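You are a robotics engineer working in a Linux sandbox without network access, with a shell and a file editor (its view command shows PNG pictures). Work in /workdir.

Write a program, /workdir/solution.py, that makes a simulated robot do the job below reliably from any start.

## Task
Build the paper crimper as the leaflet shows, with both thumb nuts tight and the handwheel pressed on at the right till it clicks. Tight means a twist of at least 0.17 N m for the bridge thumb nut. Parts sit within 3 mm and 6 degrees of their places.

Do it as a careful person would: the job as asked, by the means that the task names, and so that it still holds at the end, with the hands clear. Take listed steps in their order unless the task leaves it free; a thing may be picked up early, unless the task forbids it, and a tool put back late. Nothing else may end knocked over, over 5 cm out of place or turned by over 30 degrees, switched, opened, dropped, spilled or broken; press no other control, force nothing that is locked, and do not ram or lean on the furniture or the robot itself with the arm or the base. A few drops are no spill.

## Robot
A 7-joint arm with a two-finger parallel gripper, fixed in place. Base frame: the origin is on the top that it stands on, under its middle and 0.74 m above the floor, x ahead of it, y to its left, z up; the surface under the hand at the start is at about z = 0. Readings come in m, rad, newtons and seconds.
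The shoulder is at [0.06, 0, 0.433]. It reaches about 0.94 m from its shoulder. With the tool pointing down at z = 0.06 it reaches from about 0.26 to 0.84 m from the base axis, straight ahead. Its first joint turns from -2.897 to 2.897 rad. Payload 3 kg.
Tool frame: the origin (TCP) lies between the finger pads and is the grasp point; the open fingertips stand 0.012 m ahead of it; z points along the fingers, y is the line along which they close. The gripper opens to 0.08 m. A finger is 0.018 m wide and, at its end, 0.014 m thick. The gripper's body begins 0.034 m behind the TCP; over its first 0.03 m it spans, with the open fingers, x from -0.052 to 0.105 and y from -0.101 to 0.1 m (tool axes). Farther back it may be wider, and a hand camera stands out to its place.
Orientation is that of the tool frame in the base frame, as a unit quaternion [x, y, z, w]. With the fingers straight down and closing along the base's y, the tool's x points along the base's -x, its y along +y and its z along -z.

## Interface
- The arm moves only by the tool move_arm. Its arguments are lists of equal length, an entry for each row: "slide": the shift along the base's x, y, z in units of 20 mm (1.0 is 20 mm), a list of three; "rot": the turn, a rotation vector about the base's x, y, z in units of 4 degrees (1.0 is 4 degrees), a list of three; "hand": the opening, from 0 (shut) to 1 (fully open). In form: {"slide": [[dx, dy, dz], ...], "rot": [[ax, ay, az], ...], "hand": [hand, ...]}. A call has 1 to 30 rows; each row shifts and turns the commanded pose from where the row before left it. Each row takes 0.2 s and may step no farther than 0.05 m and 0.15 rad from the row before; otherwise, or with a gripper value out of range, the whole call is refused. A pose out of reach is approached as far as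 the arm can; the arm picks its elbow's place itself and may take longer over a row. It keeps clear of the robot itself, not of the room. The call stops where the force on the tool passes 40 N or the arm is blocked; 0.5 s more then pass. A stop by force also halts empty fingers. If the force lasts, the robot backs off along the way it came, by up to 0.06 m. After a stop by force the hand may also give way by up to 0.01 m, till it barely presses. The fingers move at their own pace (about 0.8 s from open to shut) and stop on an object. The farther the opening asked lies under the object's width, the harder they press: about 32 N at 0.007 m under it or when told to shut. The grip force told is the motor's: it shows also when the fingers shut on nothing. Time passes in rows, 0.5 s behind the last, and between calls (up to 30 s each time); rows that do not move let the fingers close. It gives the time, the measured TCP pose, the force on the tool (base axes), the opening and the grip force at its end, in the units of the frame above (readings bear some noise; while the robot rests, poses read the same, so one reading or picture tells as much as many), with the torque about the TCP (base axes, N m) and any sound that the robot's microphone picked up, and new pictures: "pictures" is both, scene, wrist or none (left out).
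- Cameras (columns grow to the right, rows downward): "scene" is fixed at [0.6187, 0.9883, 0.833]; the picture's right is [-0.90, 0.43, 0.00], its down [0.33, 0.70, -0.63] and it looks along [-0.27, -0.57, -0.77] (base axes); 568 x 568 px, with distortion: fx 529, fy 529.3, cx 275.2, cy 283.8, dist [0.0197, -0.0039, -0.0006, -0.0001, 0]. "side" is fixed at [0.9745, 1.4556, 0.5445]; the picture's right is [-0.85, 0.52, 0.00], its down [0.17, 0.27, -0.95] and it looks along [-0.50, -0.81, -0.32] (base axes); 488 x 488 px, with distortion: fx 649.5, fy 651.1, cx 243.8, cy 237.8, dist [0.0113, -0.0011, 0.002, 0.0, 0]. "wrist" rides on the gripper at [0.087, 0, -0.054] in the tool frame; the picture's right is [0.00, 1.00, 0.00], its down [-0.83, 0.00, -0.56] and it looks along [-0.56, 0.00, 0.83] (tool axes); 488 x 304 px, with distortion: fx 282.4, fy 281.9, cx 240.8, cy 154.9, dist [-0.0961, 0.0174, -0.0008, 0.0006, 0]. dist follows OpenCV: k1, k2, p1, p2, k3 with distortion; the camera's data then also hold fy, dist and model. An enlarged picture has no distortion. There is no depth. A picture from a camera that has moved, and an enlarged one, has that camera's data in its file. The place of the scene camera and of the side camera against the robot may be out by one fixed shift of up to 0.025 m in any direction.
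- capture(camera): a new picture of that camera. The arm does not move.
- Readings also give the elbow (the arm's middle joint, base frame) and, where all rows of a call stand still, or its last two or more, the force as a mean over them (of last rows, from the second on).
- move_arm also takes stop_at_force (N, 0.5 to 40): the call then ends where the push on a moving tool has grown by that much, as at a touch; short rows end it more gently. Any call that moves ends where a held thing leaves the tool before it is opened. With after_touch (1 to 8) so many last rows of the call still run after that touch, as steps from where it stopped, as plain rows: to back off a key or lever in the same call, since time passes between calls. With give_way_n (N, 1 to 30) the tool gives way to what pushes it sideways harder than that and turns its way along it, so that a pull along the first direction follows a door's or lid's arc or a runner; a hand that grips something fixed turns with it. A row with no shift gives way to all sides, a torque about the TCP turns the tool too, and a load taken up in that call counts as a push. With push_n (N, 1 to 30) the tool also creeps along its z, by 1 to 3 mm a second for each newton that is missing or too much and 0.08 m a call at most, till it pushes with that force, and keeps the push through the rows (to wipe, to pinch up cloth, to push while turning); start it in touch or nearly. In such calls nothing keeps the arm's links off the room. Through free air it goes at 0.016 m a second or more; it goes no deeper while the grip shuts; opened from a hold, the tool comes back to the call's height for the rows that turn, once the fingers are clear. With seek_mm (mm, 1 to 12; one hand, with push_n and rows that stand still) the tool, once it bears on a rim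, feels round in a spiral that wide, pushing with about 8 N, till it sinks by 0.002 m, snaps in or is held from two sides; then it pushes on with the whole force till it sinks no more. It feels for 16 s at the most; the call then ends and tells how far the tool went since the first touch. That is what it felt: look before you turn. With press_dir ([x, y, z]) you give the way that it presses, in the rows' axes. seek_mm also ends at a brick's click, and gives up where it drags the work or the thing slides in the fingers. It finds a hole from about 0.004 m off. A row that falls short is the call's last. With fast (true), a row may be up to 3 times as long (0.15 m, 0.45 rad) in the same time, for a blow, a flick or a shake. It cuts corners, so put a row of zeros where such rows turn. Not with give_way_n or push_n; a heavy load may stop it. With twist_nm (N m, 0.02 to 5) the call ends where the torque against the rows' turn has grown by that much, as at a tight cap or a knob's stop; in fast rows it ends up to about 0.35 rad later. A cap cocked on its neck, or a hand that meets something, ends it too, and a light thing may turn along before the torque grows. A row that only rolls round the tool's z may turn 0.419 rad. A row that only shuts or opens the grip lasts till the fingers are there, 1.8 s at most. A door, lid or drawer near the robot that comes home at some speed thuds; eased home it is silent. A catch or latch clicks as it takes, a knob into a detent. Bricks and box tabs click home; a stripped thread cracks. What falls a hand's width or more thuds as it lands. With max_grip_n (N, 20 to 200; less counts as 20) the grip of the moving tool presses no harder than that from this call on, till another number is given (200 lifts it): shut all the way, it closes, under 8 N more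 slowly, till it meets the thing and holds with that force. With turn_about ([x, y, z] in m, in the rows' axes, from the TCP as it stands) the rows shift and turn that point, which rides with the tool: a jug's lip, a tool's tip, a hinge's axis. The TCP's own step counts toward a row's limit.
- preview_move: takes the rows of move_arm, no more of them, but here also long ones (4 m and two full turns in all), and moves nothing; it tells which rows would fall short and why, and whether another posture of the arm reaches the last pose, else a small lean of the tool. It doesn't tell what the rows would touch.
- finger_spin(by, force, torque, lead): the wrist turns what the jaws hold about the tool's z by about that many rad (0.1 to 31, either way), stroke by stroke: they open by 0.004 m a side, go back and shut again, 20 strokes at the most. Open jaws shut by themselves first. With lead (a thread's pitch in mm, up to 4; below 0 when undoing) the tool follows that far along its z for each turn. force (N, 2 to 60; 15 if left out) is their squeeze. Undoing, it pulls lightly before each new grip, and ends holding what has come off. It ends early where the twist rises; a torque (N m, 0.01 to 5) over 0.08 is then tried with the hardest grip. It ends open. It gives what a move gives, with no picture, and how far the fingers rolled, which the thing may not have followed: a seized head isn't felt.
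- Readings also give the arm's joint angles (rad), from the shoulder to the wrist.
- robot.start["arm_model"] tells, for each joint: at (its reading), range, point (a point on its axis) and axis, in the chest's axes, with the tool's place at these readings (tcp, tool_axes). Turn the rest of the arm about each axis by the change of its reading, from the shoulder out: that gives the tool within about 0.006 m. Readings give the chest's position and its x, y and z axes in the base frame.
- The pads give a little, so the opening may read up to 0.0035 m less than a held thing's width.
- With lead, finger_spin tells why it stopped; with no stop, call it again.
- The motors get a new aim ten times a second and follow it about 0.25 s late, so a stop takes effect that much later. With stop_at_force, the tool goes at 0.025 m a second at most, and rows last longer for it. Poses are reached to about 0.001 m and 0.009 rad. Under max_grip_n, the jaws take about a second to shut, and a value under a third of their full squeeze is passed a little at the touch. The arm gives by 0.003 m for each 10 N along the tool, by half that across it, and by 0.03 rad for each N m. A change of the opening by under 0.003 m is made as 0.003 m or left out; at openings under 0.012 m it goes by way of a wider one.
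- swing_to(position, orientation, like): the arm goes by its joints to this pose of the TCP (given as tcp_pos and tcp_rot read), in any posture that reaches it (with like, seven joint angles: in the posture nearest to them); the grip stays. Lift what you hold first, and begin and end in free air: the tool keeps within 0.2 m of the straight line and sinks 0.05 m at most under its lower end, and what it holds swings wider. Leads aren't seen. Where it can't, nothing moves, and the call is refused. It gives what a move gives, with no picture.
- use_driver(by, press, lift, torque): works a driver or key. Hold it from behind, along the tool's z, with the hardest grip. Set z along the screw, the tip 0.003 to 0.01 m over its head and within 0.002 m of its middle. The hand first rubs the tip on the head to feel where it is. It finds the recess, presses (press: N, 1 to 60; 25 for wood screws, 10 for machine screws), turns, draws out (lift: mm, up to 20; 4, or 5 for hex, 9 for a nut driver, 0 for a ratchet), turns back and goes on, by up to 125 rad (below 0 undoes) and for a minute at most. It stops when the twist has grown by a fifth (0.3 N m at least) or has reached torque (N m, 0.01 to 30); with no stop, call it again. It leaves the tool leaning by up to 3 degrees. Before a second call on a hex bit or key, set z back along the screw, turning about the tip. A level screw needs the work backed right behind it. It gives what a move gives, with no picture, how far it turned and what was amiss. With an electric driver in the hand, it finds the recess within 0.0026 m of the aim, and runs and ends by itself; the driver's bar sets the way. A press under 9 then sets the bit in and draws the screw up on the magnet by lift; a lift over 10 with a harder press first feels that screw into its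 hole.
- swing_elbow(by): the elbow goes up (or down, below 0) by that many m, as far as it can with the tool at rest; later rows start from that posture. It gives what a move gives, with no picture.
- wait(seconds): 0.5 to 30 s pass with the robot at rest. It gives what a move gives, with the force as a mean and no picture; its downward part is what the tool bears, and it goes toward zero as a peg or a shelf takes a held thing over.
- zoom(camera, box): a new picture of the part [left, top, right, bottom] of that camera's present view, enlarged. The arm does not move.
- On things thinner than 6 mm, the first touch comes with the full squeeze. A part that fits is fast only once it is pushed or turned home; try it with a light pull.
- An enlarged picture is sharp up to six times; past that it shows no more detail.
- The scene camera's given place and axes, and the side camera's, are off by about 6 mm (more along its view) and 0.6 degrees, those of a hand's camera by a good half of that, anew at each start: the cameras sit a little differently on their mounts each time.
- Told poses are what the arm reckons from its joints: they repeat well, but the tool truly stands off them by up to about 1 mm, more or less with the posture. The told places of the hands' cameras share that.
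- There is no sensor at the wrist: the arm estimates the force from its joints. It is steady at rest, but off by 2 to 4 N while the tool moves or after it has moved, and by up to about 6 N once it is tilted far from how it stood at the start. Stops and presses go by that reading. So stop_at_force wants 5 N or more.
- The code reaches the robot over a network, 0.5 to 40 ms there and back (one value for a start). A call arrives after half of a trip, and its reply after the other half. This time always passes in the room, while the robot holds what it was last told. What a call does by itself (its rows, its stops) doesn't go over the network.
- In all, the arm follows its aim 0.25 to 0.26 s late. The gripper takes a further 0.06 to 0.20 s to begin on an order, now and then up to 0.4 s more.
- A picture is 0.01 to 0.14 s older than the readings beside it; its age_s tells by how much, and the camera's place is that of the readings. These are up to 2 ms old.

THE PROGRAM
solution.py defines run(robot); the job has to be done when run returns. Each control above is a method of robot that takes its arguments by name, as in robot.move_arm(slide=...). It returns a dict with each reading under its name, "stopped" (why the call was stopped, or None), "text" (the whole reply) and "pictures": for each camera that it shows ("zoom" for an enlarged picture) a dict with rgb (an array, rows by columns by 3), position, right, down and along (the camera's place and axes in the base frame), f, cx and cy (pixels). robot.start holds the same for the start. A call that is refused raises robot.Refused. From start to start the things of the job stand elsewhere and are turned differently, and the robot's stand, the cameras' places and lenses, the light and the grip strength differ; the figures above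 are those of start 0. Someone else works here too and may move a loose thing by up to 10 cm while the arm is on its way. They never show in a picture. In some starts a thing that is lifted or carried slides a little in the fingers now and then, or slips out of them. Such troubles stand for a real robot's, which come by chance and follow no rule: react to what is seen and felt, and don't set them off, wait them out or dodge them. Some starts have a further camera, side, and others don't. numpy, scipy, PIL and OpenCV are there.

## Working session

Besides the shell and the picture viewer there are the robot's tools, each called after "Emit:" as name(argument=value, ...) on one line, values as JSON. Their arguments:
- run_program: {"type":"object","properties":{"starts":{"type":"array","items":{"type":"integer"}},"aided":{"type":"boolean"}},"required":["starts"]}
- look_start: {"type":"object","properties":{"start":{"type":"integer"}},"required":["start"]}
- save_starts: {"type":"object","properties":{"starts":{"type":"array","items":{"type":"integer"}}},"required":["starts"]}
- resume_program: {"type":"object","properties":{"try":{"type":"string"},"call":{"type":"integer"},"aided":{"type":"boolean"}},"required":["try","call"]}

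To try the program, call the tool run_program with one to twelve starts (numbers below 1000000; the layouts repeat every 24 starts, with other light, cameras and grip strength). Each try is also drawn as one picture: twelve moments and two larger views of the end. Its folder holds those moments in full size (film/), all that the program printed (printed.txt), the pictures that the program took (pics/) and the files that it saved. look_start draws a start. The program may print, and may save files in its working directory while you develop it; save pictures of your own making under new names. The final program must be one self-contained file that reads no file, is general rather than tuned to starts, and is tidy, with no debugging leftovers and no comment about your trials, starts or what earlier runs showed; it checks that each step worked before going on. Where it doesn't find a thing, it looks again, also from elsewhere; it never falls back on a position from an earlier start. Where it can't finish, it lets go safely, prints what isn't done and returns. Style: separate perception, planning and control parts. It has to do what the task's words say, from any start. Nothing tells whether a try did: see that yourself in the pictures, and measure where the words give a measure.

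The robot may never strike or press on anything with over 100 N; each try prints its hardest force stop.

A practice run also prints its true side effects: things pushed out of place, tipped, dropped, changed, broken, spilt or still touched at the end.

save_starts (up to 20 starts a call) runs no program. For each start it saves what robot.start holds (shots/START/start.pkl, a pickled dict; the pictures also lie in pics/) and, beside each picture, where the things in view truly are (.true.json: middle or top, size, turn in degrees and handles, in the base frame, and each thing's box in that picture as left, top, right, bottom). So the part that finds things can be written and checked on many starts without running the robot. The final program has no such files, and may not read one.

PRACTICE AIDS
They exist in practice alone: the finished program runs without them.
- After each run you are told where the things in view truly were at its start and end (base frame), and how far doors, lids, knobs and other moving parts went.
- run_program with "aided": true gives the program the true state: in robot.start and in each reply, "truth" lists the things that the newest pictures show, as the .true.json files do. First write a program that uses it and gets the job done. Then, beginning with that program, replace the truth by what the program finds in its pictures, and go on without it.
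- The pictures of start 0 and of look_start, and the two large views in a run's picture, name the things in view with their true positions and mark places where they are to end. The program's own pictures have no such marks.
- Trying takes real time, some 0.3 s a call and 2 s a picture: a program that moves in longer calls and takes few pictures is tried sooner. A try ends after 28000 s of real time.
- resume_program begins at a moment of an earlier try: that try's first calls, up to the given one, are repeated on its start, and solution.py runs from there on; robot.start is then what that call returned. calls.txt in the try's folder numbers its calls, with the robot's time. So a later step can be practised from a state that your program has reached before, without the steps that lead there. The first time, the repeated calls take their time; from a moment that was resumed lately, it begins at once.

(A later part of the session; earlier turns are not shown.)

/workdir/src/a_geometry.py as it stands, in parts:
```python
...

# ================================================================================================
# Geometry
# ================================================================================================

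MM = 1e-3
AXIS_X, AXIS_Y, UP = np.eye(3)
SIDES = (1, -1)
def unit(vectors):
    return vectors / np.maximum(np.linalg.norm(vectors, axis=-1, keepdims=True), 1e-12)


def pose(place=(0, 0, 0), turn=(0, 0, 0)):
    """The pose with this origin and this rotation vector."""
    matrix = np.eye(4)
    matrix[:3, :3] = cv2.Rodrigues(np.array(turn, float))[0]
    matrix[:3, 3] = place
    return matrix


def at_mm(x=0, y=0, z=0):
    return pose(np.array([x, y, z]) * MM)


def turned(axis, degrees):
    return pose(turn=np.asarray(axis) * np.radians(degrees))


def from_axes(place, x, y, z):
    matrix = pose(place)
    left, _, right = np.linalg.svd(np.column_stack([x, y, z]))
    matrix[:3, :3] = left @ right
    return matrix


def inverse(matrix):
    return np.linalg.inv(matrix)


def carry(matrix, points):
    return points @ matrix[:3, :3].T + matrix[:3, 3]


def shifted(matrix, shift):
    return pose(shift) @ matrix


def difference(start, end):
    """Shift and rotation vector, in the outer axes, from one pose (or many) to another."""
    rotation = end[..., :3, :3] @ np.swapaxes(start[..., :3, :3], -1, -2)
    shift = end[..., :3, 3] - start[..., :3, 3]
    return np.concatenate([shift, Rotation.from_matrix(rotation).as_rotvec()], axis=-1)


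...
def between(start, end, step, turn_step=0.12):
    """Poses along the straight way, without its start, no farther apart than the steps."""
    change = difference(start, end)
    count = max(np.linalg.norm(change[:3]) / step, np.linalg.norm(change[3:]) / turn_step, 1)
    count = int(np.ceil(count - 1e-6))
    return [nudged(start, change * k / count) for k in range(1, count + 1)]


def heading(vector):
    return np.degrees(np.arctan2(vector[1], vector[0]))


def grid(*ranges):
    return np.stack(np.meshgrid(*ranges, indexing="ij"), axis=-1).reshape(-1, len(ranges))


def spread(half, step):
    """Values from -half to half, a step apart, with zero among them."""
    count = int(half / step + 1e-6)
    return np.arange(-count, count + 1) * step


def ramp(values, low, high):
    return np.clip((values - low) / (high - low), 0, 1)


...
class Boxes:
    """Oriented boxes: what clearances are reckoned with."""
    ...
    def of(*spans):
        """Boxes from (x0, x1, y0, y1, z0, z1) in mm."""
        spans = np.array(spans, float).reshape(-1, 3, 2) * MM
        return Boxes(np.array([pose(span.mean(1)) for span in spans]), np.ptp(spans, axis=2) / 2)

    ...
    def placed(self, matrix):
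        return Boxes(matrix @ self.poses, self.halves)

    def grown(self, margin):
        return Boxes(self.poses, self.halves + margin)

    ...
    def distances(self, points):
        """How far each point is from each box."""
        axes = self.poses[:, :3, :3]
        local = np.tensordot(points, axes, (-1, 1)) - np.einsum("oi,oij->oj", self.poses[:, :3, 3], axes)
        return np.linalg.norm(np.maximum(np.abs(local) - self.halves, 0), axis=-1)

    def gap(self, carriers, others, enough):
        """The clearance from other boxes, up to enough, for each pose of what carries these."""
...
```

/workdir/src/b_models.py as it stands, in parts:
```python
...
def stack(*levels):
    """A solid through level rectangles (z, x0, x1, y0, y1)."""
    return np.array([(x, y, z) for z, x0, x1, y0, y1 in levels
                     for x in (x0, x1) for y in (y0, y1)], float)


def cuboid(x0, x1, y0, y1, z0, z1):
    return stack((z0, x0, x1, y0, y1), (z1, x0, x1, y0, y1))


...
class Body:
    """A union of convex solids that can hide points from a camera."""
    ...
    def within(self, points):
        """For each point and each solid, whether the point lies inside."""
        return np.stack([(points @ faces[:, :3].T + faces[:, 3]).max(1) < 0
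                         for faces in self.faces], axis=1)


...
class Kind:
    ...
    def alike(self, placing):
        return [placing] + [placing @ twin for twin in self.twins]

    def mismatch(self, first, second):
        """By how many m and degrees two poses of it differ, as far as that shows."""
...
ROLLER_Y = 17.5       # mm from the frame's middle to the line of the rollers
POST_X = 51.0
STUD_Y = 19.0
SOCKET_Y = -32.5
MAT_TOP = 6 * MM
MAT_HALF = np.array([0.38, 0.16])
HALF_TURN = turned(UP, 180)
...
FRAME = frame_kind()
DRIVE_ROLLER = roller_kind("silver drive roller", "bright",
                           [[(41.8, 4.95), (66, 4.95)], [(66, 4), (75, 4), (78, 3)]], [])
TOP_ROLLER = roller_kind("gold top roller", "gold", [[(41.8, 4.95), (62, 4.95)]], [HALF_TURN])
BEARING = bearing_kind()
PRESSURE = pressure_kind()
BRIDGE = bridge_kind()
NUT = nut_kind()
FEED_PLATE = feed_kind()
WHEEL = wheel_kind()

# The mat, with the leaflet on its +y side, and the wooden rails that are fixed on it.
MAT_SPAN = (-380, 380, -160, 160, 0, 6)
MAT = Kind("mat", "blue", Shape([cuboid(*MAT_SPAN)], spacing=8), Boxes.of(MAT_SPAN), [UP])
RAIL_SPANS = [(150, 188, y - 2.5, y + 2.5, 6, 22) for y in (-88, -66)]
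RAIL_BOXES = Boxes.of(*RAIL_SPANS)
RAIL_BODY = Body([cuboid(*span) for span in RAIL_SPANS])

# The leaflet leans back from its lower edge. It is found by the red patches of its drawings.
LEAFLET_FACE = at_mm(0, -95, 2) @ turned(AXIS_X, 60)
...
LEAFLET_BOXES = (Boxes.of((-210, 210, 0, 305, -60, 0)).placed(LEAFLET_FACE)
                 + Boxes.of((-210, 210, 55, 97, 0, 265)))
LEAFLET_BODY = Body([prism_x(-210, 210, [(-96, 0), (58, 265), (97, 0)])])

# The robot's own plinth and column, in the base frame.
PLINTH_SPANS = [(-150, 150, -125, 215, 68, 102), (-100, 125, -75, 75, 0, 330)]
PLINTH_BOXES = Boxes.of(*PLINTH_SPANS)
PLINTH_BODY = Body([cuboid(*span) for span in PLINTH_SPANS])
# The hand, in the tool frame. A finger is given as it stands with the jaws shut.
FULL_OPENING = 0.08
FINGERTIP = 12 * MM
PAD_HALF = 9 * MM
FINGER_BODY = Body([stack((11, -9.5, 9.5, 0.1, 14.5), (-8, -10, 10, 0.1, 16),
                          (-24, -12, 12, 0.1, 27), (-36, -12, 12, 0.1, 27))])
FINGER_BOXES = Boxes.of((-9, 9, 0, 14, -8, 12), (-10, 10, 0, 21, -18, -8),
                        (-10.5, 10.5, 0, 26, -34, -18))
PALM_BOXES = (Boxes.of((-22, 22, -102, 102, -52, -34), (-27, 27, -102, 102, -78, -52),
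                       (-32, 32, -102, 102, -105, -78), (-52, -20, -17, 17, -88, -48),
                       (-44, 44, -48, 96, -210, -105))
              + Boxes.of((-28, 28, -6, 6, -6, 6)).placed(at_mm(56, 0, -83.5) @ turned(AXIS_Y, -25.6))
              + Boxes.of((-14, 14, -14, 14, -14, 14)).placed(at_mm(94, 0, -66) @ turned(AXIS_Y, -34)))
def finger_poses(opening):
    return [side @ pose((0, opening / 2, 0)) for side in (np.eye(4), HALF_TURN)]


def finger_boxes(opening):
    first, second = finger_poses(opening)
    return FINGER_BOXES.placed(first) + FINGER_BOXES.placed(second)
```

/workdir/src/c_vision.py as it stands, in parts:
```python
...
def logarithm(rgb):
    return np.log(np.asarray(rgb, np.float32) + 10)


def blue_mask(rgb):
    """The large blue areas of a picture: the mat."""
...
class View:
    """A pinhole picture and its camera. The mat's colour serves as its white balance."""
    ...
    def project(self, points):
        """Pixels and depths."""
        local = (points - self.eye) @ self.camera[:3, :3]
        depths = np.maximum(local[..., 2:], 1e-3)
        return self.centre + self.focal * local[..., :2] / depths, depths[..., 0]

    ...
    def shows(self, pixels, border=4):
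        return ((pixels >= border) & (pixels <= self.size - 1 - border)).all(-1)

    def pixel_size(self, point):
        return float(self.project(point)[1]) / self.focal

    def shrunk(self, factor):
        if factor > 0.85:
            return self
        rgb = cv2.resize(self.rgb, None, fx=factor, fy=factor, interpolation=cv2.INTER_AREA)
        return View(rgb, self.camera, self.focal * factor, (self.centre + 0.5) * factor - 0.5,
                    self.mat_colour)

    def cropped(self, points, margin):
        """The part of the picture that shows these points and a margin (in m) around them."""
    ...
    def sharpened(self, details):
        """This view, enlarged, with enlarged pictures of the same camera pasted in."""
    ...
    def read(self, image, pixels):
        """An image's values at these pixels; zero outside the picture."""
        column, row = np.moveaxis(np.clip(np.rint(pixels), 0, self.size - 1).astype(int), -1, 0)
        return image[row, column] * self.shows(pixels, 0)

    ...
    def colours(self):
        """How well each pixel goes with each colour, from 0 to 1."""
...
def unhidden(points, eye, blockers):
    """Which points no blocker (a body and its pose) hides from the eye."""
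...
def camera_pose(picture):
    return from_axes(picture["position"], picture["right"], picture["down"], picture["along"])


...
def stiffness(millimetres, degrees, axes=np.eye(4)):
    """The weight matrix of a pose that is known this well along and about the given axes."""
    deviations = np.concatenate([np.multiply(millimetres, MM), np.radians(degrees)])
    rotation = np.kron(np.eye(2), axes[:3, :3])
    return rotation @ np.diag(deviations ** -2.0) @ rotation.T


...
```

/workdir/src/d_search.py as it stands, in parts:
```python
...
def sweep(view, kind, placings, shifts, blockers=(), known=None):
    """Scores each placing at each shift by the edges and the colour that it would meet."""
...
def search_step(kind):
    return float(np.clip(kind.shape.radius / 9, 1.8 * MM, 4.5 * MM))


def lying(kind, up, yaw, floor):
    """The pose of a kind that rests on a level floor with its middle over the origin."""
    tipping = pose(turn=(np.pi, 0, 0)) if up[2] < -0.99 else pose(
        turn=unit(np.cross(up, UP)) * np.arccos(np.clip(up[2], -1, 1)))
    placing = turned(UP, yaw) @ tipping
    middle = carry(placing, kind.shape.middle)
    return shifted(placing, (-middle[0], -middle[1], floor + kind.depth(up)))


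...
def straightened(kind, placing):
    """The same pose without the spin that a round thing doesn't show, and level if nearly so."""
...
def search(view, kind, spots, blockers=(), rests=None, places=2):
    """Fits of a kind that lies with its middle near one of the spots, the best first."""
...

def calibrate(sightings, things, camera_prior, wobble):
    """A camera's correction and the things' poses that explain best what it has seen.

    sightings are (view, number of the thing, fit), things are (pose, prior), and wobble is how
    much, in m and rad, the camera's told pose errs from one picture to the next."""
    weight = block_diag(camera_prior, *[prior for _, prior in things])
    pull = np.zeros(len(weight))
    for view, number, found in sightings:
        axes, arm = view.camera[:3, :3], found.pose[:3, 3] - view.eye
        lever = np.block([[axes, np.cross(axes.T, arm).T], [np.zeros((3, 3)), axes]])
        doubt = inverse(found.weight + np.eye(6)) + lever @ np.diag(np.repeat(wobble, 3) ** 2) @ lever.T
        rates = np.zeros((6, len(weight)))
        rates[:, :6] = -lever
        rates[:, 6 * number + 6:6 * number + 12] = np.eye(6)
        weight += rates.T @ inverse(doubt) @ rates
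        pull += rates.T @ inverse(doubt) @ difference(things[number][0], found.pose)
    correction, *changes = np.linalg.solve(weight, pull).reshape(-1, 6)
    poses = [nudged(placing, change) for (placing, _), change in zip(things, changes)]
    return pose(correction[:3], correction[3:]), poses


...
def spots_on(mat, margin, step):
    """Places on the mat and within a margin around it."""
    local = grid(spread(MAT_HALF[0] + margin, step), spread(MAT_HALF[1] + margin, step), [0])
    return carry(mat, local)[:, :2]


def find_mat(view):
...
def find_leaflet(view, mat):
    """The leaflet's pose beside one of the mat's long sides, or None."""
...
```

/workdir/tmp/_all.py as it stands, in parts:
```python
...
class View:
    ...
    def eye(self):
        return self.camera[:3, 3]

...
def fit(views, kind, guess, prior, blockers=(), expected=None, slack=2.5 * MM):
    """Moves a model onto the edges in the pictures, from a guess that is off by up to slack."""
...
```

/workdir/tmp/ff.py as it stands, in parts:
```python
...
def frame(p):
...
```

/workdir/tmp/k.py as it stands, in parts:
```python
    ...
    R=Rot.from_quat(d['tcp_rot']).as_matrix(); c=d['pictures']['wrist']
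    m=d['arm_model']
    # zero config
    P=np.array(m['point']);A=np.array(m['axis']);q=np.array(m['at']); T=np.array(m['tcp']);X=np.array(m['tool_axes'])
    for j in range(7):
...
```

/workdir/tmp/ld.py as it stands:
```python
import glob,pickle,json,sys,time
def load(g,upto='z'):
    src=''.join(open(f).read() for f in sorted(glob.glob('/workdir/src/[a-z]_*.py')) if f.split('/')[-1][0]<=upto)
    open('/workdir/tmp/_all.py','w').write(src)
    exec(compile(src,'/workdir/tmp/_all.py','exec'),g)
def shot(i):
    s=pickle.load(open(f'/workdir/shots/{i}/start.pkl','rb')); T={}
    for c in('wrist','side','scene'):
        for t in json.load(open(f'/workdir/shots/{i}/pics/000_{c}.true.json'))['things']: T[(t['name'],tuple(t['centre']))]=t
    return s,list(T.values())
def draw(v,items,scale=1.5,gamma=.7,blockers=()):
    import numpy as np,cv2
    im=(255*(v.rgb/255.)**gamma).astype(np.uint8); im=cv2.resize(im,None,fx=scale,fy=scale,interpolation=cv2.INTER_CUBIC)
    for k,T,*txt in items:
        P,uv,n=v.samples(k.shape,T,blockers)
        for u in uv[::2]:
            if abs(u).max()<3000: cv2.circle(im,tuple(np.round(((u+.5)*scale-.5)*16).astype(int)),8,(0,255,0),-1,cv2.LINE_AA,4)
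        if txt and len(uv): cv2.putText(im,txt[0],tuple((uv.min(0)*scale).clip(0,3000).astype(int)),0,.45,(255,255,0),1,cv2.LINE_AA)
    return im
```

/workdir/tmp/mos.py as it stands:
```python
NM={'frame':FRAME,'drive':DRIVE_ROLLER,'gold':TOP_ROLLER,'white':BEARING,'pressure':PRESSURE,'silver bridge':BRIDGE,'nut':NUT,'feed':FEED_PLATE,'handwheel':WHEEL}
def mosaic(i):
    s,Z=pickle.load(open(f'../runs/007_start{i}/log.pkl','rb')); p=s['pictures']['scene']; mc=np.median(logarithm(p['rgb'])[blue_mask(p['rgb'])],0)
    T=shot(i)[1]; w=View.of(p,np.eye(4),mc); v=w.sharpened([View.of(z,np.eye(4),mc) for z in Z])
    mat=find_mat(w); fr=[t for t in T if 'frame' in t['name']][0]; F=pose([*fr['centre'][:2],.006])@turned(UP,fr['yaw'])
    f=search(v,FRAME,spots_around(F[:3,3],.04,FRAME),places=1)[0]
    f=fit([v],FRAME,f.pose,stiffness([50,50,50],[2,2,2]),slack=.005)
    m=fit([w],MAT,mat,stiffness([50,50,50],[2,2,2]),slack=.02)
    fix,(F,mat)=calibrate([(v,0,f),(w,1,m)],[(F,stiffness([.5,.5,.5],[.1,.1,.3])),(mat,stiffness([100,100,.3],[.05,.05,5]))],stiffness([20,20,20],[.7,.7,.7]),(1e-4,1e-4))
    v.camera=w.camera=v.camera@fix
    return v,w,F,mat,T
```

```bash
cd /workdir/src
python - <<'E'
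s=open('b_models.py').read()
s=s.replace('''# The robot's own plinth and column, in the base frame.
PLINTH_SPANS = [(-150, 150, -125, 215, 68, 102), (-100, 125, -75, 75, 0, 330)]''','''# The robot's own plinth, column and post, in the base frame.
PLINTH_SPANS = [(-150, 150, -125, 215, 68, 102), (-100, 125, -75, 75, 0, 330),
                (-210, -100, 120, 220, 100, 1200)]''')
s=s.replace('''# The mat, with the leaflet on its +y side, and the wooden rails that are fixed on it.''','''# The mat, with the leaflet on its +y side, the rails that are fixed on it and the tub beyond it.''')
s=s.replace('''RAIL_BODY = Body([cuboid(*span) for span in RAIL_SPANS])
''','''RAIL_BODY = Body([cuboid(*span) for span in RAIL_SPANS])
TUB_BOXES = Boxes.of((465, 800, 80, 500, 0, 200))
''')
s=s.replace('''FULL_OPENING = 0.08
''','''FULL_OPENING = 0.08
PLAY = 10 * MM        # how much wider than a thing the jaws open
POINTING_DOWN = turned(AXIS_Y, 180)
''')
s=s.replace('''def finger_boxes(opening):
    first, second = finger_poses(opening)
    return FINGER_BOXES.placed(first) + FINGER_BOXES.placed(second)
''','''def hand_boxes(opening):
    first, second = finger_poses(opening)
    return PALM_BOXES + FINGER_BOXES.placed(first) + FINGER_BOXES.placed(second)


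@dataclass(eq=False)
class Step:
    """One picture of the leaflet: a part, its seat in the frame and its way there."""
    kind: Kind
    seat: np.ndarray
    way: list                 # mm from the seat, in the frame's axes: where the part halts for a look
    drop: float = 0.3         # mm short of the seat at which the jaws let go

    def stations(self, seat):
        """The poses on the way, then the one at which the part is let go."""
        return [at_mm(*offset) @ seat for offset in (*self.way, unit(self.way[-1]) * self.drop)]


def from_above(*heights):
    return [np.array([0, 0, height]) for height in heights]


STEPS = [
    Step(DRIVE_ROLLER, at_mm(0, ROLLER_Y, 49.65), from_above(85, 23)),
    *[Step(BEARING, at_mm(s * POST_X, ROLLER_Y, 55.4), from_above(75, 49), 1.5) for s in SIDES],
    Step(TOP_ROLLER, at_mm(0, ROLLER_Y, 77.7), from_above(58, 23)),
    *[Step(PRESSURE, at_mm(s * POST_X, ROLLER_Y, 83.4), from_above(46, 21), 2.5) for s in SIDES],
    Step(BRIDGE, at_mm(0, ROLLER_Y, 100), from_above(38, 20)),
    *[Step(NUT, at_mm(s * POST_X, ROLLER_Y + s * STUD_Y, 107), from_above(30, 13), 0) for s in SIDES],
    Step(FEED_PLATE, at_mm(0, SOCKET_Y, 43.9), [np.array([0, -12, 70]), np.array([0, -12, 22]),
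                                                np.array([0, 0, 22])]),
    Step(WHEEL, at_mm(78, ROLLER_Y, 49.65), [np.array([40, 0, 0]), np.array([17, 0, 0])], 0),
]
''')
open('b_models.py','w').write(s)

s=open('d_search.py').read()
s=s.replace('''def calibrate(sightings''','''def refit(views, kind, placings, shifts, prior, blockers):
    """The best fit that starts from the first placing, or from another placing and a shift."""
    middle = carry(placings[0], kind.shape.middle)
    step = max(search_step(kind) / 2, 1.2 * MM)
    views = [view.cropped(carry(placings[0], kind.shape.corners), 0.03) for view in views]
    scores = sum(sweep(view.shrunk(2.2 * view.pixel_size(middle) / step), kind, placings, shifts, blockers)
                 for view in views)
    guesses = [placings[0]]
    for row, column in zip(*np.unravel_index(np.argsort(-scores, axis=None)[:200], scores.shape)):
        guess = shifted(placings[row], shifts[column])
        differences = [kind.mismatch(guess, other) for other in guesses]
        if len(guesses) < 6 and all(distance > 2.5 * MM or angle > 7 for distance, angle in differences):
            guesses.append(guess)
    fits = [fit(views, kind, guess, prior, blockers, slack=1.5 * step) for guess in guesses]
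    return max(fits, key=lambda found: found.quality + 0.02 * (found is fits[0]))


def about_middle(kind, placing, turn):
    middle = carry(placing, kind.shape.middle)
    return pose(middle, turn) @ pose(-middle) @ placing


def refit_loose(views, kind, guess, blockers):
    """The fit of a thing that rests near the guess, perhaps a little tilted or on a stand."""
    angle = min(12, 0.25 / kind.shape.radius)
    turns = [(0, 0, 0)] + [np.radians(angle) * side * axis for axis in np.eye(3) for side in SIDES]
    placings = [about_middle(kind, guess, turn) for turn in turns]
    if kind is DRIVE_ROLLER:
        placings += [placing @ HALF_TURN for placing in placings]
    steps = spread(6 * MM, 1.5 * MM)
    return refit(views, kind, placings, grid(steps, steps, steps), stiffness((9, 9, 4), (6, 6, 15)), blockers)


def refit_held(view, kind, tool, in_hand, blockers):
    """The fit of a held thing, which may have slid along the pads or turned between them."""
    placings = [tool @ turned(AXIS_Y, pitch) @ in_hand for pitch in sorted(spread(28, 4), key=abs)]
    steps = spread(14 * MM, MM)
    shifts = grid(steps, [0], steps) @ tool[:3, :3].T
    return refit([view], kind, placings, shifts, stiffness((3, 0.4, 2), (0.7, 3, 0.7), tool), blockers)


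def calibrate(sightings''')
s=s.replace('''        middle = carry(placing, kind.shape.middle)
        placing = pose(middle, np.cross(up, UP)) @ pose(-middle) @ placing
''','''        placing = about_middle(kind, placing, np.cross(up, UP))
''')
open('d_search.py','w').write(s)
E
cat > e_world.py <<'E'
# ================================================================================================
# Perception: the cameras, and what is known of the bench
# ================================================================================================

class Eyes:
    """The cameras, with what has been learnt of their mounts and colours."""

    def __init__(self, robot, tool):
        self.robot = robot
        self.lenses = robot.start["pictures"]
        self.corrections = {name: np.eye(4) for name in self.lenses}
        self.mat_colours = {}
        self.told_mount = inverse(tool) @ camera_pose(self.lenses["wrist"])

    @property
    def mount(self):
        """The wrist camera in the tool frame."""
        return self.told_mount @ self.corrections["wrist"]

    def whole(self, name):
        picture = self.robot.capture(camera=name)["pictures"][name]
        if name not in self.mat_colours:
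            mask = blue_mask(picture["rgb"])
            if mask.sum() < 3000:
                raise Setback(f"the {name} camera doesn't see the mat")
            self.mat_colours[name] = np.median(logarithm(picture["rgb"])[mask], axis=0)
        return View.of(picture, self.corrections[name], self.mat_colours[name])

    def enlarged(self, name, corner, far_corner):
        size = np.array(self.lenses[name]["rgb"].shape[1::-1])
        half = np.clip((far_corner - corner) / 2, size / 12, size / 2)
        middle = np.clip((corner + far_corner) / 2, half, size - half)
        box = [int(value) for value in (*(middle - half), *(middle + half))]
        picture = self.robot.zoom(camera=name, box=box)["pictures"]["zoom"]
        return View.of(picture, self.corrections[name], self.mat_colours[name])

    def close_up(self, tool, points, margin):
        """The wrist camera's picture of these points and a margin (in m) around them."""
        lens = self.lenses["wrist"]
        whole = View(lens["rgb"], tool @ self.mount, lens["f"], (lens["cx"], lens["cy"]), None)
        pixels, depths = whole.project(points)
        margins = margin * whole.focal / np.maximum(depths, 0.05)[:, None]
        return self.enlarged("wrist", *np.clip([(pixels - margins).min(0), (pixels + margins).max(0)],
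                                               0, whole.size))

    def mosaic(self, name, whole, points):
        """A fixed camera's picture, sharpened by enlarged tiles wherever it shows the points."""
        side = 0.4 * whole.size[0]
        pixels = whole.project(points)[0]
        pixels = pixels[whole.shows(pixels, 0)]
        tiles = []
        while len(pixels) > 0.01 * len(points) and len(tiles) < 8:
            starts = np.linspace(0, whole.size[0] - side, 13)
            corners = grid(starts, starts)
            inside = (np.abs(pixels - corners[:, None] - side / 2) < side / 2 - 3).all(2)
            best = (inside @ (1 / np.maximum(inside.sum(0), 1))).argmax()
            tiles.append(self.enlarged(name, corners[best], corners[best] + side))
            pixels = pixels[~inside[best]]
        return whole.sharpened(tiles) if tiles else whole


@dataclass(eq=False)
class Thing:
    kind: Kind
    pose: np.ndarray
    quality: float = 1.0      # how sure it is that the thing is there
    doubt: float = 0.0        # how far its place may be off

    @property
    def middle(self):
        return carry(self.pose, self.kind.shape.middle)

    @property
    def corners(self):
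        return carry(self.pose, self.kind.shape.corners)

    def overlaps(self, other):
        mine, theirs = (thing.kind.boxes.placed(thing.pose) for thing in (self, other))
        return min(mine.distances(other.middle).min(), theirs.distances(self.middle).min()) < 2 * MM


class World:
    """Where the things on the bench are, as far as the cameras have shown it."""

    def __init__(self):
        self.mat = self.leaflet = self.frame = None
        self.seated = []          # the steps that are done
        self.loose = []
        self.ruled_out = []       # what a close look showed not to be there
        self.bare = np.zeros((0, 3))   # places on the mat, with the radius that is free around them

    def things(self):
        if self.frame is None:
            return list(self.loose)
        built = [Thing(step.kind, self.frame.pose @ step.seat) for step in self.seated]
        return [self.frame, *built, *self.loose]

    def blockers(self, apart_from=None):
        """What can hide things from a camera."""
        fixed = [(PLINTH_BODY, np.eye(4)), (RAIL_BODY, self.mat), (LEAFLET_BODY, self.leaflet)]
        return ([(body, placing) for body, placing in fixed if placing is not None]
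                + [(thing.kind.shape, thing.pose) for thing in self.things() if thing is not apart_from])

    def obstacles(self, apart_from=None):
        """What the hand has to keep clear of, beside the mat and the table."""
        boxes = PLINTH_BOXES + (RAIL_BOXES.grown(2 * MM) + TUB_BOXES).placed(self.mat)
        if self.leaflet is not None:
            boxes += LEAFLET_BOXES.grown(12 * MM).placed(self.leaflet)
        for thing in self.things():
            if thing is not apart_from:
                boxes += thing.kind.boxes.grown(thing.doubt).placed(thing.pose)
        return boxes

    def wanted(self, kind):
        return sum(step.kind is kind for step in STEPS if step not in self.seated)

    def leads(self, kind):
        """Where things of this kind seem to be, the likeliest first."""
        return sorted((thing for thing in self.loose if thing.kind is kind),
                      key=lambda thing: -thing.quality)

    def read_bench(self, view):
        """Finds the mat, the leaflet and the frame in a fixed camera's picture."""
        mat = find_mat(view)
        if mat is None:
            raise Setback("the mat isn't seen")
        leaflet = find_leaflet(view, mat)
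        if leaflet is not None and carry(inverse(mat), leaflet[:3, 3])[1] < 0:
            mat = mat @ HALF_TURN
        self.mat, self.leaflet = mat, leaflet
        self.read_frame(view, spots_on(mat, 0.12, search_step(FRAME)), 0.03)

    def read_frame(self, view, spots, doubt):
        fits = search(view, FRAME, spots, places=2)
        if not fits or fits[0].quality < 0.4:
            raise Setback("the frame isn't seen")
        self.frame = Thing(FRAME, fits[0].pose, fits[0].quality, doubt)

    def read_parts(self, view, kinds, area, doubt):
        """Searches a picture for loose parts; area gives the spots for a step between them."""
        self.loose = [thing for thing in self.loose if thing.kind not in kinds]
        for kind in kinds:
            wanted = self.wanted(kind)
            fits = search(view, kind, area(search_step(kind)), self.blockers(), places=wanted + 2)
            leads = [Thing(kind, found.pose, found.quality * self.likelihood(kind, found.pose), doubt)
                     for found in fits]
            for lead in sorted(leads, key=lambda thing: -thing.quality):
                known = self.things() + [thing for thing in self.ruled_out if thing.kind is kind]
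                enough = 0.3 if len(self.leads(kind)) < wanted else 0.7
                if lead.quality > enough and not any(map(lead.overlaps, known)):
                    self.loose.append(lead)

    def likelihood(self, kind, placing):
        """Parts are mostly on the mat, and mostly upright."""
        off_mat = np.abs(carry(inverse(self.mat), placing[:3, 3])[:2]) - MAT_HALF
        tilt = np.abs(straightened(kind, placing)[2, 2])
        return (1 - 0.3 * ramp(off_mat.max(), 0.03, 0.12)) * (0.85 + 0.15 * ramp(tilt, 0.6, 0.9))

    def read_bare_places(self, view):
        cell = 4 * MM
        local = grid(spread(MAT_HALF[0] + cell, cell), spread(MAT_HALF[1] + cell, cell), [MAT_TOP])
        points = carry(self.mat, local)
        blue = view.read(view.colours["blue"], view.project(points)[0]) > 0.3
        blue = blue.astype(np.uint8).reshape(len(np.unique(local[:, 0])), -1)
        room = cv2.distanceTransform(cv2.medianBlur(blue, 3), cv2.DIST_L2, 5).ravel() * cell
        self.bare = np.column_stack([points[:, :2], room])[room > 0.02][::3]


E
cat > f_planning.py <<'E'
# ================================================================================================
# Planning: reach, clearance, grips and routes
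# ================================================================================================

ROW_STEP, ROW_TURN = 0.045, 0.135
STAND_OFF = 0.06          # from here the hand takes its last look at a part, and closes in
LIFT = 0.025


class Kinematics:
    """The arm's joints, from the model that the robot tells."""

    def __init__(self, start):
        model, chest = start["arm_model"], pose(start["chest position"])
        self.readings = np.array(model["at"])
        self.points, self.axes = carry(chest, np.array(model["point"])), unit(np.array(model["axis"]))
        self.tool = chest @ from_axes(model["tcp"], *model["tool_axes"])
        self.low, self.high = (np.array(model["range"]) + (0.07, -0.07)).T
        self.low[3] = 0.55        # the elbow stays bent
        self.low[5] = 0.0

    def forward(self, joints):
        """For each row of joint angles: the tool's pose, and the places and axes of the joints."""
        link = np.tile(np.eye(4), (len(joints), 1, 1))
        points, axes = [], []
        for angles, point, axis in zip((joints - self.readings).T, self.points, self.axes):
            points.append(link[:, :3, :3] @ point + link[:, :3, 3])
            axes.append(link[:, :3, :3] @ axis)
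            link[:, :3, :3] = link[:, :3, :3] @ Rotation.from_rotvec(np.outer(angles, axis)).as_matrix()
            link[:, :3, 3] = points[-1] - link[:, :3, :3] @ point
        return link @ self.tool, np.stack(points, 1), np.stack(axes, 1)

    def outward(self, places):
        """The level vector from the first joint's axis to each place."""
        return (places - self.points[0]) * (1, 1, 0)

    def solve(self, tools, seed=None):
        """Joint angles for the tool poses, and how much each strains the arm: inf out of reach."""
        joints = np.tile([0, 0.5, 0, 1.9, 0, 0.8, 0] if seed is None else seed, (len(tools), 1))
        if seed is None:
            joints[:, 0] = np.radians(heading(self.outward(tools[:, :3, 3]).T))
            roll = joints[:, 0] - np.radians(heading(tools[:, :3, 1].T) - 90)
            lowest = (self.low[6] + self.high[6]) / 2 - np.pi
            joints[:, 6] = (roll - lowest) % (2 * np.pi) + lowest
        joints = np.clip(joints, self.low, self.high)
        scale = np.repeat([1, 0.3], 3)
        for remaining in range(32, 0, -1):
            reached, points, axes = self.forward(joints)
            errors = difference(reached, tools) * scale
            rates = np.concatenate([np.cross(axes, reached[:, None, :3, 3] - points), axes], 2) * scale
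            relief = -0.2 * joints * (0, 0, 1, 0, 1, 0, 0) * (remaining > 8)
            steps = damped_steps(rates, errors, relief)
            free = ~((joints <= self.low) & (steps < 0) | (joints >= self.high) & (steps > 0))
            steps = damped_steps(rates * free[..., None], errors, relief * free)
            steps /= np.maximum(np.abs(steps).max(1, keepdims=True) / 0.4, 1)
            joints = np.clip(joints + steps, self.low, self.high)
        slack = np.minimum(joints - self.low, self.high - joints)
        strain = 1.5 * (ramp(slack, 0.4, 0) ** 2).sum(1) + 0.5 * (joints[:, [2, 4]] ** 2).sum(1)
        return joints, np.where(np.linalg.norm(errors, axis=1) < 0.5 * MM, strain, np.inf)


def damped_steps(rates, errors, relief):
    """The joint steps nearest to relief that undo the errors."""
    errors = errors - np.einsum("nji,nj->ni", rates, relief)
    normal = np.swapaxes(rates, 1, 2) @ rates + 1e-4 * np.eye(6)
    return (rates @ np.linalg.solve(normal, errors[..., None]))[..., 0] + relief


@dataclass
class Grips:
    """Ways to hold a thing: tool poses in its own frame. A family shares one orientation."""
    tools: np.ndarray
    widths: np.ndarray
    costs: np.ndarray
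    families: np.ndarray

    def __getitem__(self, chosen):
        return Grips(self.tools[chosen], self.widths[chosen], self.costs[chosen], self.families[chosen])

    def __len__(self):
        return len(self.costs)

    @staticmethod
    def only(in_hand, width):
        return Grips(inverse(in_hand)[None], np.array([width]), np.zeros(1), np.zeros(1, int))

    def best_of_families(self, costs):
        order = np.argsort(costs)
        order = order[np.isfinite(costs[order])]
        return order[np.sort(np.unique(self.families[order], return_index=True)[1])]


@cache
def grips_of(kind):
    """All grips that put enough of the pads on a kind's faces."""
    waist = np.array(kind.waist) * MM
    offsets = grid(spread(20 * MM, 5 * MM), [0], np.arange(0, -28 * MM, -MM))
    steps = spread(0.05, MM)
    parts = []
    for axis, width in kind.widths.items():
        closing = np.eye(3)[axis]
        face = grid(steps, steps) @ [np.cross(closing, UP), UP]
        girth = np.zeros(3) if kind.spindle is None else np.cross(kind.spindle, closing)
        face = waist + face[np.abs(face @ girth) < 1e-6]
        face = face[kind.shape.within(face + closing * (width / 2 - 0.6) * MM).any(1)]
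        for side, pitch in itertools.product(SIDES, range(0, 360, 10)):
            base = from_axes(waist, np.cross(UP, side * closing), side * closing, -UP) @ turned(AXIS_Y, pitch)
            touching = True
            for rim in (face + 4 * MM * girth, face - 4 * MM * girth):
                x, _, z = np.moveaxis(carry(inverse(base), rim) - offsets[:, None], 2, 0)
                touching = touching & (np.abs(x) < PAD_HALF) & (z > -8 * MM) & (z < FINGERTIP - MM / 2)
            tools = np.array([base @ pose(offset) for offset in offsets])
            parts.append((tools, np.full(len(tools), width * MM), touching.sum(1), np.full(len(tools), len(parts))))
    tools, widths, contacts, families = map(np.concatenate, zip(*parts))
    shares = contacts / np.array([contacts[widths == width].max() for width in widths[::len(offsets)]]).repeat(len(offsets))
    offsets = np.tile(offsets, (len(parts), 1))
    costs = 1.5 * (1 - shares) + 25 * np.abs(offsets[:, 0]) + 15 * np.abs(offsets[:, 2])
    grips = Grips(tools, widths, costs, families)[shares > 0.25]
    return grips[PALM_BOXES.gap(grips.tools, kind.boxes, 3 * MM) > 2 * MM]


def spins(kind, placing, span):
    """The poses of a round thing that differ by a turn about its axis alone."""
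    if kind.spindle is None:
        return [placing]
    return [placing @ turned(kind.spindle, angle) for angle in range(0, span, 15)]


@dataclass
class Pick:
    tool: np.ndarray
    width: float
    in_hand: np.ndarray       # the thing in the tool frame
    cost: float

    @property
    def stand_off(self):
        return self.tool @ pose((0, 0, -STAND_OFF))

    @property
    def lifted(self):
        return shifted(self.tool, UP * LIFT)


class Planner:
    def __init__(self, start, world):
        self.kinematics, self.world = Kinematics(start), world

    # -- Routes ----------------------------------------------------------------------------------

    def clearance(self, tools, boxes, obstacles, enough):
        """The gap between what the arm carries and the obstacles or the mat, for each pose."""
        return np.minimum(boxes.gap(tools, obstacles, enough), boxes.lowest(tools) - MAT_TOP)

    def ladder(self, tool, joints):
        """Postures that rise from this one, and leave the near and the far end of the reach."""
        rises = np.arange(1, 15) * 0.03
        outward = self.kinematics.outward(tool[:3, 3])
        radius = np.linalg.norm(outward)
        shifts = np.clip(np.clip(radius, 0.33, 0.68) - radius, -0.4 * rises, 0.8 * rises)
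        rungs = np.array([shifted(tool, rise * UP + shift * unit(outward)) for rise, shift in zip(rises, shifts)])
        postures, strain = self.kinematics.solve(rungs, joints)
        count = np.isfinite(strain).cumprod().sum()
        return np.vstack([joints, postures[:count]]), tool[2, 3] + np.append(0, rises[:count])

    def paced(self, corners):
        """Postures, one for each row, along a line through these, slower at both ends."""
        if len(corners) < 2:
            return corners[:0]
        dense = np.vstack([np.linspace(a, b, 12, endpoint=False) for a, b in zip(corners, corners[1:])]
                          + [corners[-1]])
        tools = self.kinematics.forward(dense)[0]
        steps = np.linalg.norm(difference(tools[:-1], tools[1:]).reshape(-1, 2, 3), axis=2)
        efforts = np.maximum((steps / (ROW_STEP, ROW_TURN)).max(1), np.abs(np.diff(dense, axis=0)).max(1) / 0.2)
        stations = np.append(0, efforts.cumsum())
        times = np.linspace(0, 1, int(1.6 * stations[-1]) + 2)[1:]
        wanted = stations[-1] * (times - 0.6 * np.sin(2 * np.pi * times) / (2 * np.pi))
        return np.column_stack([np.interp(wanted, stations, angles) for angles in dense.T])

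    def route(self, joints, goal, boxes):
        """Tool poses, one for each row, from this posture to the goal by the lowest clear way."""
        goal_joints, strain = self.kinematics.solve(goal[None])
        if not np.isfinite(strain[0]):
            return None
        start = self.kinematics.forward(joints[None])[0][0]
        ladders = self.ladder(start, joints), self.ladder(goal, goal_joints[0])
        obstacles = self.world.obstacles()
        at_ends = self.clearance(np.array([start, goal]), boxes, obstacles, 0.03) - 2 * MM
        for height in np.arange(min(start[2, 3], goal[2, 3]) - 0.01, 0.5, 0.03):
            up, down = (postures[:np.searchsorted(heights, height) + 1] for postures, heights in ladders)
            rows = np.vstack([joints, *map(self.paced, (up, np.array([up[-1], down[-1]]), down[::-1]))])
            tools, points, _ = self.kinematics.forward(np.vstack([rows, (rows[1:] + rows[:-1]) / 2]))
            from_ends = np.linalg.norm(tools[:, None, :3, 3] - [start[:3, 3], goal[:3, 3]], axis=2)
            needed = np.minimum((at_ends + 0.15 * from_ends).min(1), 0.025)
            forearm = np.linspace(points[:, 3], points[:, 5], 5)
            if ((self.clearance(tools, boxes, obstacles, 0.03) >= needed).all()
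                    and obstacles.distances(forearm).min() > 0.065):
                return [*tools[1:len(rows) - 1], goal]
        return None

    def viewpoints(self, joints, boxes, mount, thing, distance, pitches=(35, 20, 0)):
        """Tool poses from which the wrist camera sees a thing, the handiest first."""
        tools, costs = [], []
        for yaw, pitch, stretch in itertools.product(range(0, 360, 20), pitches, (1, 1.3, 1.7)):
            tool = turned(UP, yaw) @ POINTING_DOWN @ turned(AXIS_Y, pitch)
            aim = carry(tool @ mount, UP * distance * stretch)
            tools.append(shifted(tool, thing.middle - aim))
            costs.append(0.3 * pitches.index(pitch) + 1.5 * (stretch - 1))
        tools = np.array(tools)
        postures, strain = self.kinematics.solve(tools)
        gaps = self.clearance(tools, boxes, self.world.obstacles(), 0.04)
        costs += strain + 0.3 * np.abs(postures - joints).max(1) + np.where(gaps < 0.025, np.inf, 0)
        filling, blockers = carry(thing.pose, thing.kind.shape.filling), self.world.blockers(thing)
        for index in np.flatnonzero(np.isfinite(costs)):
            costs[index] += 5 * (1 - unhidden(filling, (tools[index] @ mount)[:3, 3], blockers).mean())
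        return [tools[index] for index in np.argsort(costs) if np.isfinite(costs[index])]

    # -- Grips -----------------------------------------------------------------------------------

    def handling(self, placings, grips, obstacles, least, roomy):
        """What it costs to hold a thing at each placing with each grip: inf where it can't be."""
        tools = np.array(placings)[:, None] @ grips.tools
        _, leaders, members = np.unique(grips.families, return_index=True, return_inverse=True)
        leading = tools[:, leaders]
        lean, roll = 1 + leading[..., 2, 2], leading[..., 2, 1] ** 2
        costs = np.where((lean < 0.6) & (roll < 0.52), 3 * lean + 5 * roll, np.inf)
        possible = np.isfinite(costs)
        if possible.any():
            costs[possible] += self.kinematics.solve(leading[possible])[1]
        costs = costs[:, members]
        mat = MAT.boxes.grown(np.array([3, 3, 0]) * MM).placed(self.world.mat)
        for width in np.unique(grips.widths):
            hand = hand_boxes(width + PLAY)
            rows, columns = np.nonzero(np.isfinite(costs) & (grips.widths == width))
            held = tools[rows, columns]
            above = np.minimum(hand.lowest(held), hand.gap(held, mat, 4 * MM))
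            gaps = np.full(len(held), -1.0)
            gaps[above > 1.5 * MM] = hand.gap(held[above > 1.5 * MM], obstacles, roomy)
            costs[rows, columns] += np.where(gaps < least, np.inf, ramp(gaps, roomy, least)
                                             + 0.3 * ramp(above, 3.5 * MM, 1.5 * MM))
        return costs

    def passable(self, stations, boxes, obstacles, least):
        """Whether the tool can go straight from each of these poses to the next."""
        tools = np.array([stations[0]] + [tool for start, end in zip(stations, stations[1:])
                                          for tool in between(start, end, 0.01)])
        first, strain = self.kinematics.solve(tools[:1])
        return (np.isfinite(strain[0]) and boxes.gap(tools, obstacles, 0.01).min() >= least
                and np.isfinite(self.kinematics.solve(tools, first[0])[1]).all())

    def picks(self, thing, grips, onward):
        """Picks of a thing, the best first; onward gives what each grip costs after the pick."""
        placings = spins(thing.kind, straightened(thing.kind, thing.pose), 180)
        obstacles = self.world.obstacles(thing)
        costs = self.handling(placings, grips, obstacles, 1.5 * MM, 8 * MM) + grips.costs
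        usable = np.isfinite(costs).any(0)
        if not usable.any():
            return
        grips, costs = grips[usable], costs[:, usable]
        costs = costs + onward(grips)
        options = [(costs[row, column], row, column) for row in range(len(placings))
                   for column in grips.best_of_families(costs[row])]
        for cost, row, column in sorted(options)[:25]:
            pick = Pick(placings[row] @ grips.tools[column], grips.widths[column],
                        inverse(grips.tools[column]), cost)
            if self.passable([pick.stand_off, pick.tool, pick.lifted], hand_boxes(pick.width + PLAY),
                             obstacles, 0):
                yield pick

    def seat_costs(self, step, grips, apart_from=None):
        """The ways in which a part can sit in its seat, and what each grip costs for each."""
        seats = [spun for seat in step.kind.alike(step.seat) for spun in spins(step.kind, seat, 360)]
        placings = [self.world.frame.pose @ step.stations(seat)[-1] for seat in seats]
        costs = self.handling(placings, grips, self.world.obstacles(apart_from), 0.3 * MM, 4 * MM)
        if step.kind is NUT:
            axes = inverse(grips.tools)
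            on_axis = (np.abs(axes[:, 2, 2]) > np.cos(np.radians(4))) & (np.abs(axes[:, 0, 3]) < 4 * MM)
            costs[:, ~on_axis] = np.inf
        return seats, costs

    def seating(self, step, in_hand, width, joints=None, apart_from=None):
        """The best way for a held part to sit in its seat, or None if the grip allows none."""
        seats, costs = self.seat_costs(step, Grips.only(in_hand, width), apart_from)
        tools = self.world.frame.pose @ np.array(seats) @ inverse(in_hand)
        costs = costs[:, 0]
        if joints is not None:
            costs += 0.3 * np.abs(self.kinematics.solve(tools)[0] - joints).max(1)
        for index in np.argsort(costs)[:min(np.isfinite(costs).sum(), 4)]:
            way = [self.world.frame.pose @ station @ inverse(in_hand) for station in step.stations(seats[index])]
            if self.passable(way, hand_boxes(width), self.world.obstacles(apart_from), 0):
                return seats[index]
        return None

    def direct_picks(self, thing, step):
        """Picks with which the part goes straight into its seat."""
        for pick in self.picks(thing, grips_of(thing.kind),
                               lambda grips: self.seat_costs(step, grips, thing)[1].min(0)):
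            if self.seating(step, pick.in_hand, pick.width, apart_from=thing) is not None:
                yield pick

    # -- Putting a part down, to grip it anew ------------------------------------------------------

    def resting_places(self, kind, near, apart_from):
        """A few bare places on the mat, well within reach."""
        places = np.column_stack([self.world.bare[:, :2], np.full(len(self.world.bare), 0.02)])
        obstacles = self.world.obstacles(apart_from)
        radii = np.linalg.norm(self.kinematics.outward(places), axis=1)
        tall = Boxes(obstacles.poses, obstacles.halves + (0, 0, 0.04))
        costs = (3 * ramp(self.world.bare[:, 2], kind.shape.radius + 0.025, kind.shape.radius - 0.015)
                 + 3 * ramp(tall.distances(places).min(1), kind.shape.radius + 0.06, kind.shape.radius)
                 + 20 * np.maximum(np.abs(radii - 0.48) - 0.13, 0) + np.linalg.norm(places - near, axis=1))
        chosen = []
        for place in places[np.argsort(costs)]:
            if len(chosen) < 3 and all(np.linalg.norm(place - other) > 0.08 for other in chosen):
                chosen.append(place)
        return [place * (1, 1, 0) for place in chosen]

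    def rest_costs(self, thing, grips, rests):
        """Poses in which a part may be let go over the mat, and what each grip costs for each."""
        kind, placings, extras = thing.kind, [], []
        for rank, place in enumerate(self.resting_places(kind, thing.middle, thing)):
            for up, yaw in itertools.product(rests, range(0, 360, 30)):
                for twin in kind.alike(shifted(lying(kind, up, yaw, MAT_TOP), place)):
                    placings.append(twin)
                    extras.append(0.4 * rank)
        obstacles = self.world.obstacles(thing)
        extras += np.where(kind.boxes.gap(np.array(placings), obstacles, 0.01) < 8 * MM, np.inf, 0)
        return placings, self.handling(placings, grips, obstacles, 4 * MM, 0.02) + extras[:, None]

    def resting(self, thing, in_hand, width, step):
        """The pose in which a held part is best put down, so that it can be gripped better."""
        placings, costs = self.rest_costs(thing, Grips.only(in_hand, width), thing.kind.rests[:1])
        order = np.argsort(costs[:, 0])[:min(np.isfinite(costs).sum(), 8)]
        self.world.loose, loose = [other for other in self.world.loose if other is not thing], self.world.loose
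        good = next((index for index in order
                     if any(self.direct_picks(Thing(thing.kind, placings[index]), step))), None)
        self.world.loose = loose
        return None if good is None else placings[good]

    def staging_picks(self, thing, step):
        """Picks with which the part can be put down in a better place."""
        def onward(grips):
            costs = np.full(len(grips), np.inf)
            firsts = grips.best_of_families(grips.costs)
            costs[firsts] = self.rest_costs(thing, grips[firsts], thing.kind.rests[:1])[1].min(0)
            return costs

        for pick in self.picks(thing, grips_of(thing.kind), onward):
            if self.resting(thing, pick.in_hand, pick.width, step) is not None:
                yield pick


E
cat >> a_geometry.py <<'E'
E
python - <<'E'
s=open('/workdir/src/a_geometry.py').read()
s=s.replace('''# ================================================================================================
# Geometry
''','''
class Setback(Exception):
    """Something went wrong that another attempt may mend."""


# ================================================================================================
# Geometry
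''')
open('/workdir/src/a_geometry.py','w').write(s)
E
cd ../tmp; cat > t5.py <<'E'
from ld import *; load(globals()); from lg import mont
exec(open('mos.py').read())
import os
for i in map(int,sys.argv[1:]):
    W=World(); t0=time.time()
    v,w,F,mat,T=mosaic(i); W.read_bench(w); W.frame=Thing(FRAME,F)
    kinds=[BRIDGE,DRIVE_ROLLER,TOP_ROLLER,FEED_PLATE,WHEEL,NUT,BEARING,PRESSURE]
    W.read_parts(v,kinds,lambda s:spots_on(W.mat,.1,s),.003); W.read_bare_places(v)
    o=f'{i} t{time.time()-t0:.0f}'
    for t in W.loose:
        tt=[x for x in T for key,kk in NM.items() if key in x['name'] and kk is t.kind]
        e=min([np.linalg.norm(t.middle-x['centre']) for x in tt],default=0)*1e3
        o+=f' {t.kind.name.split()[0][:3]}{t.quality:.2f}[{e:.0f}]'
    print(o,len(W.bare))
    pickle.dump(dict(mat=W.mat,leaflet=W.leaflet,F=F,bare=W.bare,loose=[(t.kind.name,t.pose,t.quality) for t in W.loose]),open(f'w{i}.pkl','wb'))
E
(python t5.py 0 1 2 3 4 5 & python t5.py 6 7 8 9 10 11; wait)
```

```text
6 t55 sil0.88[5] sil0.58[4] gol0.74[6] fee0.95[2] han0.76[2] thu0.81[2] thu0.78[2] whi0.92[2] whi0.89[2] bla1.00[3] bla0.86[2] 2155
7 t54 sil0.99[3] sil0.84[3] gol0.52[6] fee0.82[4] han0.72[3] thu0.76[3] thu0.69[4] whi0.91[2] whi0.85[1] bla0.98[3] bla0.87[1] 2339
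8 t60 sil0.89[3] sil0.81[3] gol0.59[3] fee0.83[3] han0.75[3] thu0.80[3] thu0.77[2] whi0.93[2] whi0.80[8] bla0.95[2] bla0.88[3] 2306
9 t56 sil0.87[4] sil0.69[18] gol0.71[7] fee0.71[2] han0.71[3] thu0.82[1] thu0.76[2] whi0.93[1] whi0.84[1] bla0.89[2] bla0.77[2] 2134
10 t55 sil0.91[6] sil0.84[3] gol0.80[7] fee0.77[2] han0.77[2] thu0.88[3] thu0.80[1] whi0.99[2] whi0.81[2] bla0.88[1] bla0.73[2] 2296
11 t51 sil0.99[4] sil0.56[1] gol0.64[1] fee0.74[4] han0.81[1] thu0.88[1] thu0.79[2] whi0.91[1] whi0.87[2] bla0.96[2] bla0.86[3] 2241
0 t57 sil0.87[4] sil0.59[2] gol0.74[7] fee0.91[2] han0.75[2] thu0.82[1] thu0.80[1] whi0.93[1] whi0.91[1] bla0.96[2] bla0.82[7] 2294
1 t56 sil0.98[3] sil0.80[4] gol0.78[6] fee0.65[4] han0.77[3] thu0.86[3] thu0.79[2] whi0.90[3] whi0.82[3] bla0.96[3] bla0.92[2] 2139
2 t61 sil0.98[4] sil0.73[5] gol0.75[5] fee0.76[2] han0.72[9] thu0.72[1] thu0.70[2] whi0.90[1] whi0.83[1] bla0.83[1] bla0.77[2] 2049
3 t57 sil0.82[8] sil0.77[15] gol0.84[5] fee0.79[1] han0.77[8] thu0.74[1] thu0.65[2] whi0.86[0] whi0.79[1] bla0.94[1] bla0.87[0] 2310
4 t55 sil0.98[3] sil0.82[3] gol0.66[0] fee0.66[1] han0.75[3] thu0.81[2] thu0.77[2] whi0.87[1] whi0.78[2] bla0.88[1] bla0.83[2] 2307
5 t50 sil0.97[2] sil0.84[3] gol0.74[9] fee0.54[2] han0.73[2] thu0.78[2] thu0.72[6] whi0.93[1] whi0.83[2] bla0.91[2] bla0.72[11] 2142
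```

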